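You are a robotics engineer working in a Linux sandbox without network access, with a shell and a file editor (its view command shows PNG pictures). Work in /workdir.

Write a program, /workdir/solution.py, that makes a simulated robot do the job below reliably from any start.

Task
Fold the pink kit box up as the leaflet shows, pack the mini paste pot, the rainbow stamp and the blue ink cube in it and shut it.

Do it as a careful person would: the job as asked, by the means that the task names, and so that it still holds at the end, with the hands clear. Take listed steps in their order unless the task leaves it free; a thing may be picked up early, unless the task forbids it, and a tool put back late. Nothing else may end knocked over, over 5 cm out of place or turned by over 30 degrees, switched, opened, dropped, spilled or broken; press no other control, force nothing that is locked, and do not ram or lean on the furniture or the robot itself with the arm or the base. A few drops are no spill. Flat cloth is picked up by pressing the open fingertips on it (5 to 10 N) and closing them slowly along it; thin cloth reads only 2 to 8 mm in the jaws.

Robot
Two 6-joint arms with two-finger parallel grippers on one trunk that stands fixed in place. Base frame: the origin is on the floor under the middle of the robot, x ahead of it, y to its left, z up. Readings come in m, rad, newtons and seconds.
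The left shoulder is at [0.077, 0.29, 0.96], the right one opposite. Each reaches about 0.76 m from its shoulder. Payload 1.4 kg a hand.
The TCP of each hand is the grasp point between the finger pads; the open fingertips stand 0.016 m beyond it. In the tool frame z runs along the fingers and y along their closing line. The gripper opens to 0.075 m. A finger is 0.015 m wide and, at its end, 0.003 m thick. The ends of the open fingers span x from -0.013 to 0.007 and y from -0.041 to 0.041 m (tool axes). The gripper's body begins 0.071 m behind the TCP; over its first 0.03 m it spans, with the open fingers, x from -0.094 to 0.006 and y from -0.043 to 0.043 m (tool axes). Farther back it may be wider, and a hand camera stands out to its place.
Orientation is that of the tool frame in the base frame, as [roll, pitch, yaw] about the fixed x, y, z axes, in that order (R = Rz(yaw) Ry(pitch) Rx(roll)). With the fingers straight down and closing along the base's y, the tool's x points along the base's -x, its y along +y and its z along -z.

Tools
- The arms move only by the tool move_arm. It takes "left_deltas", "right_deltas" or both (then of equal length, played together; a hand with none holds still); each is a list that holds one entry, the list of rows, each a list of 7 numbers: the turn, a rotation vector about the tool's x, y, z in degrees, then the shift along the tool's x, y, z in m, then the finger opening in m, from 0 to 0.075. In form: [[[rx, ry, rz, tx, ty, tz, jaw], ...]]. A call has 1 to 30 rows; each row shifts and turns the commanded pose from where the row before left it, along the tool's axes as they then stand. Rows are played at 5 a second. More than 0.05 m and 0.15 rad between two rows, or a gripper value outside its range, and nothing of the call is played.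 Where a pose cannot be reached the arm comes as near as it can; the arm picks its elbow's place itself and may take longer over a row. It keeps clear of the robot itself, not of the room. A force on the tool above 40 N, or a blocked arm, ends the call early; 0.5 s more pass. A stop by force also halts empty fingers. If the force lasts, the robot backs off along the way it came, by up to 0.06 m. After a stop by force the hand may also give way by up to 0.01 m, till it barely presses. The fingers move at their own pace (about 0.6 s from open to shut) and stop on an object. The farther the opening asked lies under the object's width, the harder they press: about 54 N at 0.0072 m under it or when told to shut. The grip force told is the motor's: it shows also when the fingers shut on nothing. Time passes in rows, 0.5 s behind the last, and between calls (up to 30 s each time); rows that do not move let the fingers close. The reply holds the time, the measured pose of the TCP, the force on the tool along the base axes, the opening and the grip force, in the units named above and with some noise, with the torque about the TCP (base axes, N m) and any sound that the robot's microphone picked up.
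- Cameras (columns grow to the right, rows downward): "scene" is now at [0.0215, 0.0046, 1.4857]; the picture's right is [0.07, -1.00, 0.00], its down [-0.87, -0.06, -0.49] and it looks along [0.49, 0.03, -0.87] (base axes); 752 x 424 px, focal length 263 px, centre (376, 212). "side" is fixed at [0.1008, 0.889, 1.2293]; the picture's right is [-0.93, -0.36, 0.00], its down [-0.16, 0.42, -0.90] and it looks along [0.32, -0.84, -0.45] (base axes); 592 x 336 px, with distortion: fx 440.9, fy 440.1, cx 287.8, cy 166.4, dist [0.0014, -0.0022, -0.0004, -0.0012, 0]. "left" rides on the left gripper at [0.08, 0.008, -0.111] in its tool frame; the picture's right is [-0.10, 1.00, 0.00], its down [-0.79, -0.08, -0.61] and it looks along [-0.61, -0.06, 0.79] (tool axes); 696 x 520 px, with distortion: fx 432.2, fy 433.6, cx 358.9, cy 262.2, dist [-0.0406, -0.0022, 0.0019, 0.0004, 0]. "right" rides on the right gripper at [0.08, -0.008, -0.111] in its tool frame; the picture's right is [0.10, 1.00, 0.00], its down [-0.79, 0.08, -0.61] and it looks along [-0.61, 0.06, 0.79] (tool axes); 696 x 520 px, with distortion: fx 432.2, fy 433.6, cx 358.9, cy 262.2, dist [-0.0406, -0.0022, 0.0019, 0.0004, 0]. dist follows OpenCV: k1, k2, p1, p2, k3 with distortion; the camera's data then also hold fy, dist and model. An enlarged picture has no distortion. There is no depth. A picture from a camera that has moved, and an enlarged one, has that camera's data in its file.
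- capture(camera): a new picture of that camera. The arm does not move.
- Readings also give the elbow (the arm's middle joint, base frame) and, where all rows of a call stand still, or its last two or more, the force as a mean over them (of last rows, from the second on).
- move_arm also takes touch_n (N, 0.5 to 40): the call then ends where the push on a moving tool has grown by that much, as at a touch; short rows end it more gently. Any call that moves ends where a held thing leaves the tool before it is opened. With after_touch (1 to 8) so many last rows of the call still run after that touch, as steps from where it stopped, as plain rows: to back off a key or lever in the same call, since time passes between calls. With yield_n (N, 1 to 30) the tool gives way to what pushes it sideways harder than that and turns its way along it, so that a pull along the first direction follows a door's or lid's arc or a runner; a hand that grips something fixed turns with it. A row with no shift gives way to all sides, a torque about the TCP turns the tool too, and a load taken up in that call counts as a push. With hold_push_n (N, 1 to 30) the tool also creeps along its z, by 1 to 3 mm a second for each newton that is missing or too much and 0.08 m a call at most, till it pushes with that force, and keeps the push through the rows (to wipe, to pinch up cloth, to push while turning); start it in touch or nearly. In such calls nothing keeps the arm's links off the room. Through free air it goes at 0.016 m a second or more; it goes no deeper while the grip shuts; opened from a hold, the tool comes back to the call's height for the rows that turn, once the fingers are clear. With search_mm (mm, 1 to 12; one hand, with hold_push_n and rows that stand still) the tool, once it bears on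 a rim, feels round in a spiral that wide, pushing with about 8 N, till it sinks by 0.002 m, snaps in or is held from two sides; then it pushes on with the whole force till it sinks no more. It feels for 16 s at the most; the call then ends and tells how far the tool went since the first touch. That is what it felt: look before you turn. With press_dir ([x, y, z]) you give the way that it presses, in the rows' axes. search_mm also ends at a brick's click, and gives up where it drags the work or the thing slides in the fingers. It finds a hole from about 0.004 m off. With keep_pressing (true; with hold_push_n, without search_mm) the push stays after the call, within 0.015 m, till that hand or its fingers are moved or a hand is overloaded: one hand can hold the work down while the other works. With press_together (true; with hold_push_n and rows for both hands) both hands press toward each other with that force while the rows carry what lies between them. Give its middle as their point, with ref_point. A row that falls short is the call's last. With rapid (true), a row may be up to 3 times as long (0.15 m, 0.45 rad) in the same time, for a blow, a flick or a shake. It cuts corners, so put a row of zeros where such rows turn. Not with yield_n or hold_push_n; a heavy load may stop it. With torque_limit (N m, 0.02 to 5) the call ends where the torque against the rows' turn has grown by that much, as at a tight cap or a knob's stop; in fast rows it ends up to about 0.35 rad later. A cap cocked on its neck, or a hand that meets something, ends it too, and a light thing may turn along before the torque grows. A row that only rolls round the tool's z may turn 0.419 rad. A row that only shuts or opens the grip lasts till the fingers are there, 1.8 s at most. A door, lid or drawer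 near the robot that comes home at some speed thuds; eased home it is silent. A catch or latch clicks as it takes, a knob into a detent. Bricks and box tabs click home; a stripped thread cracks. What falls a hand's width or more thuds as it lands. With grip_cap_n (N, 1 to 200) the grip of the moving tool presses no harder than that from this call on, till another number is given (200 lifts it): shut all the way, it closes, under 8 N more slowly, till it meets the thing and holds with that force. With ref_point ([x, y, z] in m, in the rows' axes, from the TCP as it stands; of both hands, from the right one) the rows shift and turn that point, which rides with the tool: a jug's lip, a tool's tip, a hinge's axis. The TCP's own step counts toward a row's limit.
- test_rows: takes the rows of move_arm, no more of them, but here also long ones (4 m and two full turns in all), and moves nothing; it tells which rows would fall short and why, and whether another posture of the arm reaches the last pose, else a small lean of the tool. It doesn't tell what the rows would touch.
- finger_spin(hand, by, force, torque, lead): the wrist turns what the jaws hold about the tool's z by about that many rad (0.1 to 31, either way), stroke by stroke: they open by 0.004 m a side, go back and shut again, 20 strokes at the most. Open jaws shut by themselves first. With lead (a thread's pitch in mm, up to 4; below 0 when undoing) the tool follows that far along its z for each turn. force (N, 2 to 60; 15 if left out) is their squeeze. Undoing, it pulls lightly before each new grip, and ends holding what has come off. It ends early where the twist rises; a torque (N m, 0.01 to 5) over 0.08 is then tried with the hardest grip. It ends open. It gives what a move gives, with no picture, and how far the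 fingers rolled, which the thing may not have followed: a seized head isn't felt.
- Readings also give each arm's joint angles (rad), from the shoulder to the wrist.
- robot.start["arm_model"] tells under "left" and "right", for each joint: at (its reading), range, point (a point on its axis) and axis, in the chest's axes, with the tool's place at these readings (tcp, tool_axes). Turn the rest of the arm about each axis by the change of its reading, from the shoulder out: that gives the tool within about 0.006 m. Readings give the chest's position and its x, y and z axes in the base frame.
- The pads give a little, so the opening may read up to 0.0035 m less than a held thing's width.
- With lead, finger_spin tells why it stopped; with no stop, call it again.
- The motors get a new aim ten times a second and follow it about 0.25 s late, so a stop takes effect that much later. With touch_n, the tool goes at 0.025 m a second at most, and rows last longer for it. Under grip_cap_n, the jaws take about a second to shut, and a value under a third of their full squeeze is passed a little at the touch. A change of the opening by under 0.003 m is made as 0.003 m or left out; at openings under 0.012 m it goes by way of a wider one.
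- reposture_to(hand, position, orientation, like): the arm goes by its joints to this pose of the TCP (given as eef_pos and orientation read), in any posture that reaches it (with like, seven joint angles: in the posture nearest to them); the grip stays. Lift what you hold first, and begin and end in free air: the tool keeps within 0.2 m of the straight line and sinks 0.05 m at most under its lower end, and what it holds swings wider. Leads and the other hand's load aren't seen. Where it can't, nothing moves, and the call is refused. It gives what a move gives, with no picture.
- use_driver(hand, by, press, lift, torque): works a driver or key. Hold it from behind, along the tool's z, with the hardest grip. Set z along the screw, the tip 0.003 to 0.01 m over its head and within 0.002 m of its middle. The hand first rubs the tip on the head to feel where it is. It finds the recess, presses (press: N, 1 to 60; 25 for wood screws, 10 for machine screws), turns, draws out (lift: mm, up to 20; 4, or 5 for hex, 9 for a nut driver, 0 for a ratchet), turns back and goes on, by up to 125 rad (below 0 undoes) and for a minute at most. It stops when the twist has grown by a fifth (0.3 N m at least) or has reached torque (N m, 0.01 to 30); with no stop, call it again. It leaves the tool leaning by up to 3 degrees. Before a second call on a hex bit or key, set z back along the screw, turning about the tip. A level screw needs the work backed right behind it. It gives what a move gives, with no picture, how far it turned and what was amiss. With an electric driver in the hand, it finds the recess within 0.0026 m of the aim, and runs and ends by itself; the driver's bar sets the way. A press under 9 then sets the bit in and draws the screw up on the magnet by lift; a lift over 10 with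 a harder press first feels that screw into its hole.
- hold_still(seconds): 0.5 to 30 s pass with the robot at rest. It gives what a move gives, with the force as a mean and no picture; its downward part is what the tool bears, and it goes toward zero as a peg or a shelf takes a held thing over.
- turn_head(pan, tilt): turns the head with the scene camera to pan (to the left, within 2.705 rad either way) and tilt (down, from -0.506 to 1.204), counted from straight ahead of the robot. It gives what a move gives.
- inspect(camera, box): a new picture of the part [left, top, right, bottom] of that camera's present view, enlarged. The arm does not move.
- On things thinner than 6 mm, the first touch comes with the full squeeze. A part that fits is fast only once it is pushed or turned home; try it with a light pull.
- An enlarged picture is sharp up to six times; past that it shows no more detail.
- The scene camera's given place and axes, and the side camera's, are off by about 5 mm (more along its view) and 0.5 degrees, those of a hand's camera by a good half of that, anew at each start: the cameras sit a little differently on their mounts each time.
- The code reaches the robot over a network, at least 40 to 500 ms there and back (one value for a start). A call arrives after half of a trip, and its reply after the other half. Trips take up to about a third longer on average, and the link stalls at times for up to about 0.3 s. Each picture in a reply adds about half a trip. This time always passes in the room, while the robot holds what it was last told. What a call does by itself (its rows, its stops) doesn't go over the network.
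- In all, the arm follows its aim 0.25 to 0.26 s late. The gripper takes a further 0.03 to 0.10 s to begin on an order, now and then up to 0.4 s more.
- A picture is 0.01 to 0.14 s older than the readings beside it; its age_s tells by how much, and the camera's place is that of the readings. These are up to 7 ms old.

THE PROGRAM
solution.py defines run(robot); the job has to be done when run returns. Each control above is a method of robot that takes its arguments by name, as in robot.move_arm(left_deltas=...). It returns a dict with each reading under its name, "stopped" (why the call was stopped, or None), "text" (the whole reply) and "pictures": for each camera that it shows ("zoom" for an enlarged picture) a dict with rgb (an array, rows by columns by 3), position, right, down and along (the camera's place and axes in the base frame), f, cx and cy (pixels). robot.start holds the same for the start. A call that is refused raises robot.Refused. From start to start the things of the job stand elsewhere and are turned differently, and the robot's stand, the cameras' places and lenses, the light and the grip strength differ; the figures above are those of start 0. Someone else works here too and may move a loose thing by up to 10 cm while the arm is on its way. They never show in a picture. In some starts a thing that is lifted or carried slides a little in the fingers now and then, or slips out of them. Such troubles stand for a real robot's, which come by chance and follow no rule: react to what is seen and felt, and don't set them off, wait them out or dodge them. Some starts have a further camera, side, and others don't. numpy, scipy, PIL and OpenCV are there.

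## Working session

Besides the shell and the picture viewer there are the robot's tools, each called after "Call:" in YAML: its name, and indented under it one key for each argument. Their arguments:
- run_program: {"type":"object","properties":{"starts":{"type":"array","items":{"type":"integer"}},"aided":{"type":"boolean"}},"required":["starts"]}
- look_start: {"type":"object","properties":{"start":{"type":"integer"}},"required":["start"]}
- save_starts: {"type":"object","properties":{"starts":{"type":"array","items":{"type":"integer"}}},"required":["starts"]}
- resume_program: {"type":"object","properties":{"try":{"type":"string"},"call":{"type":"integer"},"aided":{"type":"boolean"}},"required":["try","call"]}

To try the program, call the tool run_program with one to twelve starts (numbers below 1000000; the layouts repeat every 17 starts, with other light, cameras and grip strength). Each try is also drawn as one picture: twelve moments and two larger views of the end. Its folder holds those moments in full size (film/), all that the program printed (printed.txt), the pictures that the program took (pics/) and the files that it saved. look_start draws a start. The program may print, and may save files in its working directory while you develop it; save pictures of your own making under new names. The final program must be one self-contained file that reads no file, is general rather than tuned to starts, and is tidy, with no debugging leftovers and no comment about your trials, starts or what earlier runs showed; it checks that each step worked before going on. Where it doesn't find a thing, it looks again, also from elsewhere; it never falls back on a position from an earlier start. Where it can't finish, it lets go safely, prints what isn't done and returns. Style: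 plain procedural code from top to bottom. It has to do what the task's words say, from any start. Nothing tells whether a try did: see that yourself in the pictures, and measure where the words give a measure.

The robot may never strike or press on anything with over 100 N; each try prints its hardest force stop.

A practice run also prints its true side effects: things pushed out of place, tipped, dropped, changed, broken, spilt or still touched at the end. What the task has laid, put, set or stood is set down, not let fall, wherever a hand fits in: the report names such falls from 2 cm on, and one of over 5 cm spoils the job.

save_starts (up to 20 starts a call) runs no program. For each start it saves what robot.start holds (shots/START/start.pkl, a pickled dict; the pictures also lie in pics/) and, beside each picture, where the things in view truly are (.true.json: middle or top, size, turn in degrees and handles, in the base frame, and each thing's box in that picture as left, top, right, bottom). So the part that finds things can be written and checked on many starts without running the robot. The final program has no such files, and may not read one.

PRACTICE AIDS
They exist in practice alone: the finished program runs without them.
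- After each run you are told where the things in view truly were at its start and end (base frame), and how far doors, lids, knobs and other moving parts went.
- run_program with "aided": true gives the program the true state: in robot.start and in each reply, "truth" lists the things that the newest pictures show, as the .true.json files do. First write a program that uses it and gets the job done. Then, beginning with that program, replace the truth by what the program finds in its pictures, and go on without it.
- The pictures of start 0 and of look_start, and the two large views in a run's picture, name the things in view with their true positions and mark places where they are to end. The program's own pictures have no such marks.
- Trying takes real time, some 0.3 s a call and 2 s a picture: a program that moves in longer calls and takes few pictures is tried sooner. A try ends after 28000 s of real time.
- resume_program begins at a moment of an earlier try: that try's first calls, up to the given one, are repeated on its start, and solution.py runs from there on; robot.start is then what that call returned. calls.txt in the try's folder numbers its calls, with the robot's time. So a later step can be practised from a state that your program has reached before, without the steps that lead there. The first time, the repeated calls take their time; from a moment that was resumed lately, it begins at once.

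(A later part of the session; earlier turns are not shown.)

```bash
cd /workdir; ls; wc -l dev/*; cat mk.sh; cat off.sh; cat v.sh
```

```text
__pycache__
alltruth.py
dev
dev_ctx3
geo.py
mk.sh
off.sh
pics
runs
shots
solution.py
start0
state
v.sh
      0 dev/__pycache__
    202 dev/act.py
     39 dev/base0.py
     60 dev/cal0.py
     22 dev/cam.py
     81 dev/core.py
    185 dev/ctl.py
     80 dev/dbg.py
     41 dev/fitcol.py
    149 dev/geo.py
    126 dev/job1.py
     38 dev/job2.py
     60 dev/job3.py
     49 dev/job4.py
     28 dev/kin.py
     15 dev/plot.py
     17 dev/shoehorn_body.txt
      8 dev/shots.py
     58 dev/vis0.py
   1258 total
#!/bin/bash
# usage: mk.sh [outfile] < body
o=${1:-solution.py}
(cat dev/core.py; tail -n +2 dev/vis0.py; cat dev/ctl.py dev/cal0.py dev/geo.py dev/act.py dev/job?.py dev/dbg.py; cat) > $o; python3 -m py_compile $o
#!/bin/bash
# off.sh 'statements' [starts] : plan offline with a fake robot
./mk.sh /tmp/t.py <<Q
import sys; sys.path.insert(0,'/workdir/dev')
for s in ${2:-range(17)}:
    fake(s); t=time.time(); print('--',s)
    try:
        rest('left'); rest('right'); $1
    except Trouble as e: print('TROUBLE',e)
    print('%.0fs'%(time.time()-t))
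Q
python3 /tmp/t.py 2>&1 | grep -v "${3:-^lean}" | tr '\n' ';' | sed 's/-- /\n/g; s/hold the floor down/pin/g'
#!/bin/bash
# v.sh run pattern cols scale [last n]
python3 - "$@" <<'P'
import sys,glob,re; sys.path.insert(0,'/workdir/dev')
import cam
a=sys.argv; run=sorted(glob.glob('/workdir/runs/'+a[1]+'*'))[-1]
fs=[f for f in sorted(glob.glob(run+'/pics/*.png')) if re.search(a[2],f.split('/')[-1]) and '/000_' not in f]
if len(a)>5: fs=eval('fs['+a[5]+']')
print(len(fs)); cam.montage(fs,'/tmp/a.png',int(a[3]),float(a[4]))
P
```

```bash
cd /workdir; cat dev/core.py dev/ctl.py dev/cal0.py
```

```text
import numpy as np, cv2, pickle, json, time
from scipy.spatial.transform import Rotation as Ro
from scipy.optimize import least_squares
from scipy.spatial.distance import cdist
np.set_printoptions(precision=4, suppress=True, linewidth=200)
H = ('left', 'right')
S = {}
IDX = [0, 1, 3, 4, 5, 6]
DOWN = np.diag([-1., 1, -1])
X, Y, Z = np.eye(3)
def T(R, p):
    M = np.eye(4); M[:3, :3] = R; M[:3, 3] = p; return M
def inv(M):
    return T(M[:3, :3].T, -M[:3, :3].T @ M[:3, 3])
def tf(M, P):
    return np.asarray(P, float) @ M[:3, :3].T + M[:3, 3]
def rodr(a, t):
    K = np.array([[0, -a[2], a[1]], [a[2], 0, -a[0]], [-a[1], a[0], 0]])
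    return np.eye(3) + np.sin(t) * K + (1 - np.cos(t)) * K @ K
def rot(ax, deg):
    return rodr(np.array(ax, float) / np.linalg.norm(ax), np.radians(deg))
def rv(R):
    return cv2.Rodrigues(np.ascontiguousarray(R))[0].ravel()
def Rv(v):
    return cv2.Rodrigues(np.array(v, float))[0]
def pose(r, h):
    return T(Ro.from_euler('xyz', r[h + '_orientation']).as_matrix(), r[h + '_eef_pos'])
def joints(r, h):
    return np.array(r[h + '_joint angles'])[IDX]
def make_arm(start, h):
    m = start['arm_model'][h]; c = np.array(start['chest position'])
    ax = np.array(m['axis'])[IDX]; ax /= np.linalg.norm(ax, axis=1)[:, None]
    M = T(Ro.from_matrix(np.array(m['tool_axes']).T).as_matrix(), m['tcp'] + c)
    return dict(at=np.array(m['at'])[IDX], rng=np.array(m['range'])[IDX], pt=np.array(m['point'])[IDX] + c, ax=ax, M=M)
def fk(m, q, full=False):
    R = np.eye(3); p = np.zeros(3); P = []; A = []
    for i in range(6):
        P.append(R @ m['pt'][i] + p); A.append(R @ m['ax'][i])
        Ri = rodr(m['ax'][i], q[i] - m['at'][i]); p = p + R @ (m['pt'][i] - Ri @ m['pt'][i]); R = R @ Ri
    M = T(R @ m['M'][:3, :3], R @ m['M'][:3, 3] + p)
    return (M, np.array(P), np.array(A)) if full else M
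def ik(m, G, q, n=30):
    q = np.array(q, float)
    for _ in range(n):
        M, P, A = fk(m, q, True)
        e = np.r_[G[:3, 3] - M[:3, 3], 0.2 * rv(G[:3, :3] @ M[:3, :3].T)]
        if np.linalg.norm(e) < 2e-5: break
        J = np.c_[np.cross(A, M[:3, 3] - P), 0.2 * A].T
        d = np.linalg.solve(J.T @ J + 1e-5 * np.eye(6), J.T @ e)
        q = q + d * min(1, 0.5 / np.abs(d).max())
    return q, np.linalg.norm(e)
def margin(m, q):
    return min((q - m['rng'][:, 0]).min(), (m['rng'][:, 1] - q).min())
def rows(A, B, n, jaw):
    w = rv(A[:3, :3].T @ B[:3, :3]); out = []; P = A
    for i in range(1, n + 1):
        Q = T(A[:3, :3] @ Rv(w * i / n), A[:3, 3] + (B[:3, 3] - A[:3, 3]) * i / n)
        D = inv(P) @ Q; P = Q
        out.append([float(x) for x in (*np.degrees(rv(D[:3, :3])), *D[:3, 3], jaw)])
    return out
def init(robot):
    S['robot'] = robot; S['r'] = robot.start
    S['cmd'] = {h: pose(robot.start, h) for h in H}
    S['jaw'] = {h: robot.start[h + '_finger_gap'] for h in H}
    S['arm'] = {h: make_arm(robot.start, h) for h in H}
def go(step=0.03, turn=0.12, jaw={}, kw={}, **tg):
    n = 1
    for h, B in tg.items():
        A = S['cmd'][h]
        n = max(n, int(np.ceil(np.linalg.norm(B[:3, 3] - A[:3, 3]) / step)), int(np.ceil(np.linalg.norm(rv(A[:3, :3].T @ B[:3, :3])) / turn)))
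    S['jaw'].update(jaw)
    rr = {h: rows(S['cmd'][h], B, n, min(0.075, max(0, S['jaw'][h]))) for h, B in tg.items()}
    for i in range(0, n, 30):
        r = S['robot'].move_arm(**{h + '_deltas': [v[i:i + 30]] for h, v in rr.items()}, **kw)
        if r['stopped'] or 'out of reach' in r['text']:
            print('STOPPED', r['stopped'], [l for l in r['text'].split('\n') if 'reach' in l]); break
    S['cmd'].update(tg); S['r'] = r
    return r
def boxtruth(r):
    t = {a['name']: a for a in r['truth']}; b = t['pink kit box']; a = np.radians(b['yaw'])
    return T(rodr(Z, a), [b['centre'][0], b['centre'][1], 0.738])
# ---- control -----------------------------------------------------------------
BAND = np.radians([0.28, 1.0, 0.75, 0.6, 0.5, 0.45])
TIP = np.array([0.001, 0, 0.016])
PLAY = np.radians([0.15, 0.07, 0.03, 0.07, 0.07, 0.05])
FLEX = np.radians([0, 0.04, 0, 0.3, 0.35, 0])
def flex(m, q):
    M, P, A = fk(m, q, True)
    C = np.array([(P[1] + P[2]) / 2, (P[2] + P[3]) / 2, (P[3] + P[4]) / 2, P[5], tf(M, [-0.04, 0, -0.09])]); W = 9.81 * np.array([1.47, .98, .47, .4, .7])
    g = np.zeros(6)
    for j in (1, 3, 4):
        d = W[j - 1:] @ (C[j - 1:] - P[j]); g[j] = A[j][1] * d[0] - A[j][0] * d[1]
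    return FLEX * g
class Trouble(Exception):
    pass
def setup(robot):
    S.update(robot=robot, log=[])
    S['arm'] = {h: make_arm(robot.start, h) for h in H}
    for h in H:
        a = S['arm'][h]
        a.update(nom=dict(a), base=np.eye(4), x=np.zeros(18), cmd=joints(robot.start, h), mount=np.eye(4), up=BAND + PLAY, down=-BAND - PLAY, jaw=min(0.075, robot.start[h + '_finger_gap']), q=joints(robot.start, h))
    take(robot.start)
    for h in H:
        a = S['arm'][h]; a['aim'] = a['q'].copy()
def take(r):
    S['r'] = r
    for l in r.get('text', '').split('\n'):
        if 'click' in l or 'thud' in l or 'sound' in l: print('HEARD', l)
    for h in H:
        a = S['arm'][h]
        q = ik(a['nom'], pose(r, h), joints(r, h))[0]; a['sag'] = flex(a['nom'], q)
        S['log'].append((h, a['cmd'].copy(), q, np.r_[r[h + '_force'], r[h + '_moment']], r['time_s']))
        a['q'] = q + a['sag'] - PLAY * np.clip(2 * (a['cmd'] - q) / BAND, -1, 1)
def lag(a):
    return a['cmd'] + a['sag'] - a['q']
def here(h):
    a = S['arm'][h]; return fk(a, a['q'])
def aim(h):
    a = S['arm'][h]; return fk(a, a['aim'])
def send(cmds, **kw):
    """cmds: hand -> list of (joint command, jaw)."""
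    n = max(len(c) for c in cmds.values())
    cmds = {h: c + [c[-1]] * (n - len(c)) for h, c in cmds.items()}
    out = {h: [] for h in cmds}; last = {h: S['arm'][h]['cmd'] for h in cmds}
    for k in range(n):
        cut = 1
        for h in cmds:
            D = inv(fk(S['arm'][h]['nom'], last[h])) @ fk(S['arm'][h]['nom'], cmds[h][k][0])
            cut = max(cut, int(np.linalg.norm(D[:3, 3]) / 0.047) + 1, int(np.linalg.norm(rv(D[:3, :3])) / 0.14) + 1)
        for h in cmds:
            out[h] += [(last[h] + (cmds[h][k][0] - last[h]) * i / cut, cmds[h][k][1]) for i in range(1, cut + 1)]
            last[h] = cmds[h][k][0]
    i = 0
    while i < len(out[h]):
        args = {}
        for h in cmds:
            a = S['arm'][h]; P = fk(a['nom'], a['cmd']); rr = []
            for q, jaw in out[h][i:i + 30]:
                Q = fk(a['nom'], q); rr += rows(P, Q, 1, min(0.075, max(0.0, jaw))); P = Q
            args[h + '_deltas'] = [rr]; a['cmd'] = q; a['jaw'] = jaw
        r = S['robot'].move_arm(**args, **kw); take(r); S['calls'] = S.get('calls', 0) + 1
        if r['stopped'] or 'out of reach' in r['text']:
            for h in cmds: a = S['arm'][h]; a['cmd'] = ik(a['nom'], pose(r, h), joints(r, h))[0]
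            if 'left the tool' in str(r['stopped']):
                print('STOP', r['stopped']); i += int(r['stopped'].split('row ')[1].split()[0]) - 1
                return send({h: out[h][i:] for h in cmds}, **kw)
            for h in cmds: a = S['arm'][h]; a['aim'] = a['q']; a['push'] = np.zeros(3)
            raise Trouble(str(r['stopped']) + ' ' + ' '.join(l for l in r['text'].split('\n') if 'reach' in l or 'meet' in l))
        i += 30
    return r
STIFF = np.array([75, 75, 75, 11, 10, 8.])
def jac(a, q, at=TIP):
    M, P, A = fk(a, q, True); return np.cross(A, tf(M, at) - P).T
def lead(a, path, push):
    """Joint commands for a joint path, led by the friction lag and by the push to be exerted."""
    mid, half = (a['up'] + a['down']) / 2, (a['up'] - a['down']) / 2; old = a.get('push', np.zeros(3))
    s = a.get('s', np.zeros(6)) if old.any() else np.clip((lag(a) - mid) / half, -1, 1); prev = a['aim'] if old.any() else a['q']; out = []
    push = np.array(push, float)
    if push.ndim == 1: push = [old + (push - old) * min(1, (k + 1) / min(3, len(path))) for k in range(len(path))]
    for q, F in zip(path, push):
        s = np.clip(s + (q - prev) / (0.12 * half), -1, 1); prev = q
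        out.append(np.clip(q - flex(a['nom'], q) + mid + s * half + F @ jac(a, q) / STIFF, a['rng'][:, 0] + 0.004, a['rng'][:, 1] - 0.004))
    a['push'] = np.array(F); a['s'] = s
    return out
def run_joints(paths, jaws={}, learn=False, push={}, **kw):
    cmds = {}
    for h, p in paths.items():
        a = S['arm'][h]; j = np.broadcast_to(jaws.get(h, a['jaw']), len(p))
        cmds[h] = list(zip(lead(a, p, push.get(h, [0, 0, 0])), j)); a['from'] = a['q']; a['aim'] = p[-1]
    r = send(cmds, **kw)
    if learn:
        for h, p in paths.items():
            a = S['arm'][h]; d = p[-1] - (p[-3] if len(p) > 2 else a['from']); e = np.clip(lag(a), -2.5 * BAND, 2.5 * BAND)
            a['up'] = np.where(d > BAND, a['up'] + 0.25 * (e - a['up']), a['up'])
            a['down'] = np.where(d < -BAND, a['down'] + 0.25 * (e - a['down']), a['down'])
            gap = np.maximum(0, BAND - (a['up'] - a['down'])) / 2; a['up'] = a['up'] + gap; a['down'] = a['down'] - gap
    return r
def between(A, B, t):
    tip = tf(A, TIP) * (1 - t) + tf(B, TIP) * t; R = A[:3, :3] @ Rv(rv(A[:3, :3].T @ B[:3, :3]) * t)
    return T(R, tip - R @ TIP)
def line(step=0.01, turn=5, jaws={}, learn=False, push={}, kw={}, **ways):
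    """Straight moves through poses; both hands keep in step from pose to pose."""
    ways = {h: [aim(h)] + (w if isinstance(w, list) else [w]) for h, w in ways.items()}
    n = max(len(w) for w in ways.values()); ways = {h: w + [w[-1]] * (n - len(w)) for h, w in ways.items()}
    paths = {h: [] for h in ways}; q = {h: S['arm'][h]['aim'] for h in ways}
    for k in range(1, n):
        cut = max(max(1, int(np.ceil(np.linalg.norm(tf(w[k], TIP) - tf(w[k - 1], TIP)) / step - 1e-6)), int(np.ceil(np.degrees(np.linalg.norm(rv(w[k][:3, :3].T @ w[k - 1][:3, :3]))) / turn - 1e-6))) for w in ways.values())
        for i in range(1, cut + 1):
            for h, w in ways.items():
                a = S['arm'][h]; q[h], e = ik(a, between(w[k - 1], w[k], i / cut), q[h])
                if e > 1e-3 or margin(a, q[h]) < 0: raise Trouble('%s hand cannot reach %s' % (h, np.degrees(q[h]).round()))
                paths[h].append(q[h])
    return run_joints(paths, jaws, learn, push, **kw)
def solve(h, G, q=None):
    a = S['arm'][h]
    if q is None:
        d = tf(G, [-0.044, 0, -0.17]) - a['pt'][0]; yaw = np.arctan2(d[1], d[0]) * a['ax'][0][2]
        for roll in (0, 1.5, -1.5):
            q, e = ik(a, G, [yaw, 0.8, 1.8, 0.5, 1.57, roll])
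            if e < 1e-4 and margin(a, q) > 0: break
    else: q, e = ik(a, G, q)
    return q, (margin(a, q) if e < 1e-4 else -1)
def swing(jaws={}, **goals):
    paths = {}
    for h, G in goals.items():
        a = S['arm'][h]; q, m = solve(h, G) if np.ndim(G) == 2 else (G, 1)
        if m < 0: raise Trouble('%s hand cannot reach' % h)
        n = int(np.abs(q - a['aim']).max() / 0.08) + 1
        paths[h] = [a['aim'] + (q - a['aim']) * i / n for i in range(1, n + 1)]
    return run_joints(paths, jaws, True)
def miss(h):
    return tf(here(h), TIP) - tf(aim(h), TIP)
def settle(*hands, tol=0.0008, tries=6):
    for _ in range(tries):
        cmds = {}
        for h in hands:
            a = S['arm'][h]
            if np.linalg.norm(miss(h)) < tol: continue
            M, P, A = fk(a, a['q'], True); J = np.cross(A, tf(M, TIP) - P).T
            e = a['aim'] - a['q']; e = e + np.linalg.solve(J.T @ J + 0.003 * np.eye(6), J.T @ (-miss(h) - J @ e))
            best = None
            for pick in ([0], [1], [2], [3], [4], [0, 1], [0, 2], [0, 3], [1, 4], [2, 4], [3, 4], [1, 2], [1, 3], [2, 3], [0, 1, 2], [0, 1, 3], [0, 2, 3], [1, 2, 4], [1, 3, 4], [2, 3, 4]):
                w = 0.03; d = np.zeros(6); e = a['aim'] - a['q']
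                d[pick] = np.linalg.solve(J[:, pick].T @ J[:, pick] + w * w * np.eye(len(pick)), J[:, pick].T @ -miss(h) + w * w * e[pick])
                cost = np.sum((J @ d + miss(h)) ** 2) + w * w * np.sum((d - e) ** 2) + np.sum((np.linalg.norm(J[:, pick], axis=0) * 0.14 * BAND[pick]) ** 2)
                if best is None or cost < best[0]: best = cost, d
            d = best[1]; now = lag(a)
            cmds[h] = [(a['q'] - a['sag'] + d + np.where(d > 0, np.maximum(now, 0.9 * a['up']), np.where(d < 0, np.minimum(now, 0.9 * a['down']), 0.6 * now)), a['jaw'])]
        if not cmds: break
        send(cmds)
def tool(point, way, side, at=TIP):
    """Pose with tool point `at` on `point`, fingers along `way`, tool x as near `side` as may be."""
    z = np.array(way, float) / np.linalg.norm(way); x = np.array(side, float) - z * np.dot(side, z); x /= np.linalg.norm(x)
    R = np.array([x, np.cross(z, x), z]).T
    return T(R, np.array(point) - R @ at)
def shift(M, d):
    return T(M[:3, :3], M[:3, 3] + d)
def snap(camera):
    r = S['robot'].capture(camera=camera); p = dict(r['pictures'][camera]); p['camera'] = camera; p['truth'] = r.get('truth'); S['calls'] = S.get('calls', 0) + 1
    p['q'] = {h: S['arm'][h]['q'].copy() for h in H}; p['gap'] = {h: S['r'][h + '_finger_gap'] for h in H}
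    return p
def nominal_mount(h):
    s = 1 if h == 'left' else -1
    return T(Ro.from_matrix(np.array([[-.0975 * s, .995, 0], [-.787, -.077 * s, -.612], [-.609, -.06 * s, .791]]).T).as_matrix(), [.08, .0075 * s, -.1113])
def eye(p):
    h = p['camera']
    if h not in H: return campose(p)
    a = S['arm'][h]; return fk(a, p['q'][h]) @ nominal_mount(h) @ a['mount']
def row(a, b, n=5):
    return np.linspace(a, b, n)
HAND = np.vstack([part for s in (1, -1) for part in (row([0.003, 0, 0.013, 0.004], [0.003, s * 0.022, -0.06, 0.004]), row([-0.003, 0, 0.013, 0.004], [-0.09, s * 0.022, -0.06, 0.004]),
                                                    row([-0.085, s * 0.034, -0.08, 0.01], [-0.003, s * 0.034, -0.08, 0.01]))] +
                 [row([-0.044, 0, -0.1, 0.029], [-0.044, 0, -0.19, 0.029]), [[0.0895, 0, -0.122, 0.018], [0.05, 0, -0.122, 0.012], [0.015, 0, -0.122, 0.014]]])
SPREAD = np.outer(np.repeat([0.5, 0, -0.5, 0], [10, 5, 10, 13]), [0, 1, 0, 0])
def hand_balls(jaw):
    return HAND + SPREAD * np.asarray(jaw)[..., None, None]
TIPS = [0, 5, 15, 20]
def beam_gap(G, jaw):
    b = hand_balls(jaw); P = tf(G, b[:, :3])
    return (np.linalg.norm(np.maximum(0, np.c_[P[:, 0] - 0.15, P[:, 2] - 0.85, 0.798 - P[:, 2]]), axis=1) - b[:, 3]).min() - 0.015
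def grip(**jaws):
    return send({h: [(S['arm'][h]['cmd'], j)] for h, j in jaws.items()})
def force(h, at=TIP):
    """Force that the hand exerts, judged by how far the joints lag behind their command."""
    a = S['arm'][h]; t = STIFF * (lag(a) - (a['up'] + a['down']) / 2 - a.get('s', 0) * (a['up'] - a['down']) / 2); w = 1 / (STIFF * BAND)
    return np.linalg.lstsq(jac(a, a['q'], at).T * w[:, None], t * w, rcond=None)[0]
def hand_ok(G, B):
    pts = tf(G, [[0, .04, .016], [0, -.04, .016], [.1, 0, -.12], [-.1, .06, -.06], [-.1, -.06, -.06], [-0.044, 0, -0.2], [-0.12, 0, -0.2]])
    return pts[:, 2].min() > 0.80 and tf(inv(B), pts)[:, 0].max() < 0.2 and not ((pts[:, 0] < 0.17) & (pts[:, 2] < 0.97)).any()
def calibrate(B):
    park = {'left': T(DOWN, [0.2, 0.5, 0.98]), 'right': T(DOWN, [0.22, -0.36, 0.98])}
    swing(**park); obs = []; rng = np.random.default_rng(0)
    for h in H:
        a = S['arm'][h]; C = []
        while len(C) < 60:
            R = rot([*rng.normal(size=2), 0], rng.uniform(0, 50)) @ rot(Z, rng.uniform(-130, 130)) @ DOWN
            d = R @ [-0.45, 0, 0.89]
            if d[2] > -0.75: continue
            G = T(R, tf(B, [rng.uniform(-.04, .04), rng.uniform(-.08, .06), 0]) - d * rng.uniform(0.24, 0.32) - R @ [0.08, 0, -0.111])
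            if not hand_ok(G, B): continue
            q, m = solve(h, G)
            if m > 0.08: C.append(q)
        pick = [min(C, key=lambda q: np.linalg.norm(q - np.mean(C, 0)))]
        while len(pick) < 8: pick.append(max(C, key=lambda q: min(np.linalg.norm((q - p) * [2, 2, 2, 1.5, 1.5, 1]) for p in pick)))
        pick = pick[:1] + sorted(pick[1:], key=lambda q: q[5])
        for q in pick:
            swing(**{h: q}); p = snap(h)
            m = fingermask(dict(p), pose(S['r'], h), 0.075)
            CB, e, ok, d = fitblank(p, inv(eye(p)) @ B, m)
            if (abs(e) < 0.7).sum() > 80 and (abs(e) < 0.7).mean() > 0.75:
                obs.append((h, p['q'][h], CB, np.linalg.cholesky(np.linalg.inv(d['cov'] * 0.3 ** 2 + np.diag([0.0015] * 3 + [0.0004 / 0.3] * 3) ** 2)).T)); e = fitcal(obs, B, h)
        swing(**{h: park[h]})
        print('cal', len(obs), np.abs(e).mean().round(2), np.degrees(a['x'][[0,1,2,3,4,5,12,13]]).round(1), (a['x'][15:] * 1e3).round(1))
    return B
def fkb(m, Q):
    R = np.broadcast_to(np.eye(3), (len(Q), 3, 3)); p = np.zeros((len(Q), 3))
    for i in range(6):
        a = m['ax'][i]; K = np.array([[0, -a[2], a[1]], [a[2], 0, -a[0]], [-a[1], a[0], 0]]); t = (Q[:, i] - m['at'][i])[:, None, None]
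        Ri = np.eye(3) + np.sin(t) * K + (1 - np.cos(t)) * (K @ K); p = p + np.einsum('nij,nj->ni', R, m['pt'][i] - Ri @ m['pt'][i]); R = R @ Ri
    M = np.zeros((len(Q), 4, 4)); M[:, :3, :3] = R; M[:, :3, 3] = p; M[:, 3, 3] = 1
    return M @ m['M']
def fitcal(obs, B, h):
    a = S['arm'][h]; m = a['nom']; obs = [o for o in obs if o[0] == h]
    Q = np.array([o[1] for o in obs]); BC = np.array([inv(o[2]) for o in obs]); W = np.array([o[3] for o in obs])
    pr = np.array([.012] * 3 + [.025] * 3 + [.009] * 3 + [.002] * 3 + [.007, .012, 1e-4, .007, .007, .007])
    def base(x): return T(Rv(x[12:15]), m['pt'][0] - Rv(x[12:15]) @ m['pt'][0] + x[15:18])
    def f(z):
        x = z * pr; E = np.linalg.inv(base(x) @ fkb(m, Q + x[:6]) @ nominal_mount(h) @ T(Rv(x[6:9]), x[9:12])) @ B @ BC
        return np.einsum('nij,nj->ni', W, np.c_[(E[:, 2, 1] - E[:, 1, 2]) / 2, (E[:, 0, 2] - E[:, 2, 0]) / 2, (E[:, 1, 0] - E[:, 0, 1]) / 2, E[:, :3, 3] / 0.3]).ravel()
    z = least_squares(lambda z: np.r_[f(z), z], np.zeros(18), loss='soft_l1', f_scale=2, max_nfev=30).x; x = z * pr; G = base(x)
    a.update(at=m['at'] - x[:6], pt=tf(G, m['pt']), ax=m['ax'] @ G[:3, :3].T, M=G @ m['M'], mount=T(Rv(x[6:9]), x[9:12]), x=x, base=G)
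    return f(z)
def angles(cam='scene'):
    p = snap(cam); t = p['truth']; b = [a for a in t if a['name'] == 'pink kit box']
    sh = lambda n: ''.join(w[0] if w not in ('lid','flap') else w for w in n.split()[3:])
    return ' '.join('%s=%.0f' % (sh(a['name']), a['now']) for a in sorted(t, key=lambda a: a['name']) if 'now' in a and abs(a['now']) > 0.5) + (' | box %s %s t%s' % (b[0]['centre'], b[0]['yaw'], b[0]['tilt']) if b else '')
def zoom(cam, P, half):
    p = S['robot'].start['pictures'][cam]; Xc = tf(inv(campose(p)), P); u, v = pix(p, Xc)
    hh = half / Xc[2] * p['f']; h, w = p['rgb'].shape[:2]; hw = hh * w / h; S['calls'] = S.get('calls', 0) + 1
    return S['robot'].inspect(camera=cam, box=[int(max(0, u - hw)), int(max(0, v - hh)), int(min(w, u + hw)), int(min(h, v + hh))])
def save(name, **kw):
    pickle.dump(({k: v for k, v in S.items() if k != 'robot'}, S['robot'].start if 'start' not in S else S['start'], kw), open('/workdir/state/%s.pkl' % name, 'wb')); print('saved', name, 'at call', S['calls'])
def load(robot, name):
    s, st, kw = pickle.load(open('/workdir/state/%s.pkl' % name, 'rb')); S.update(s); S['robot'] = robot; S['start'] = st
    robot.start['pictures'] = st['pictures']
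    return kw
```

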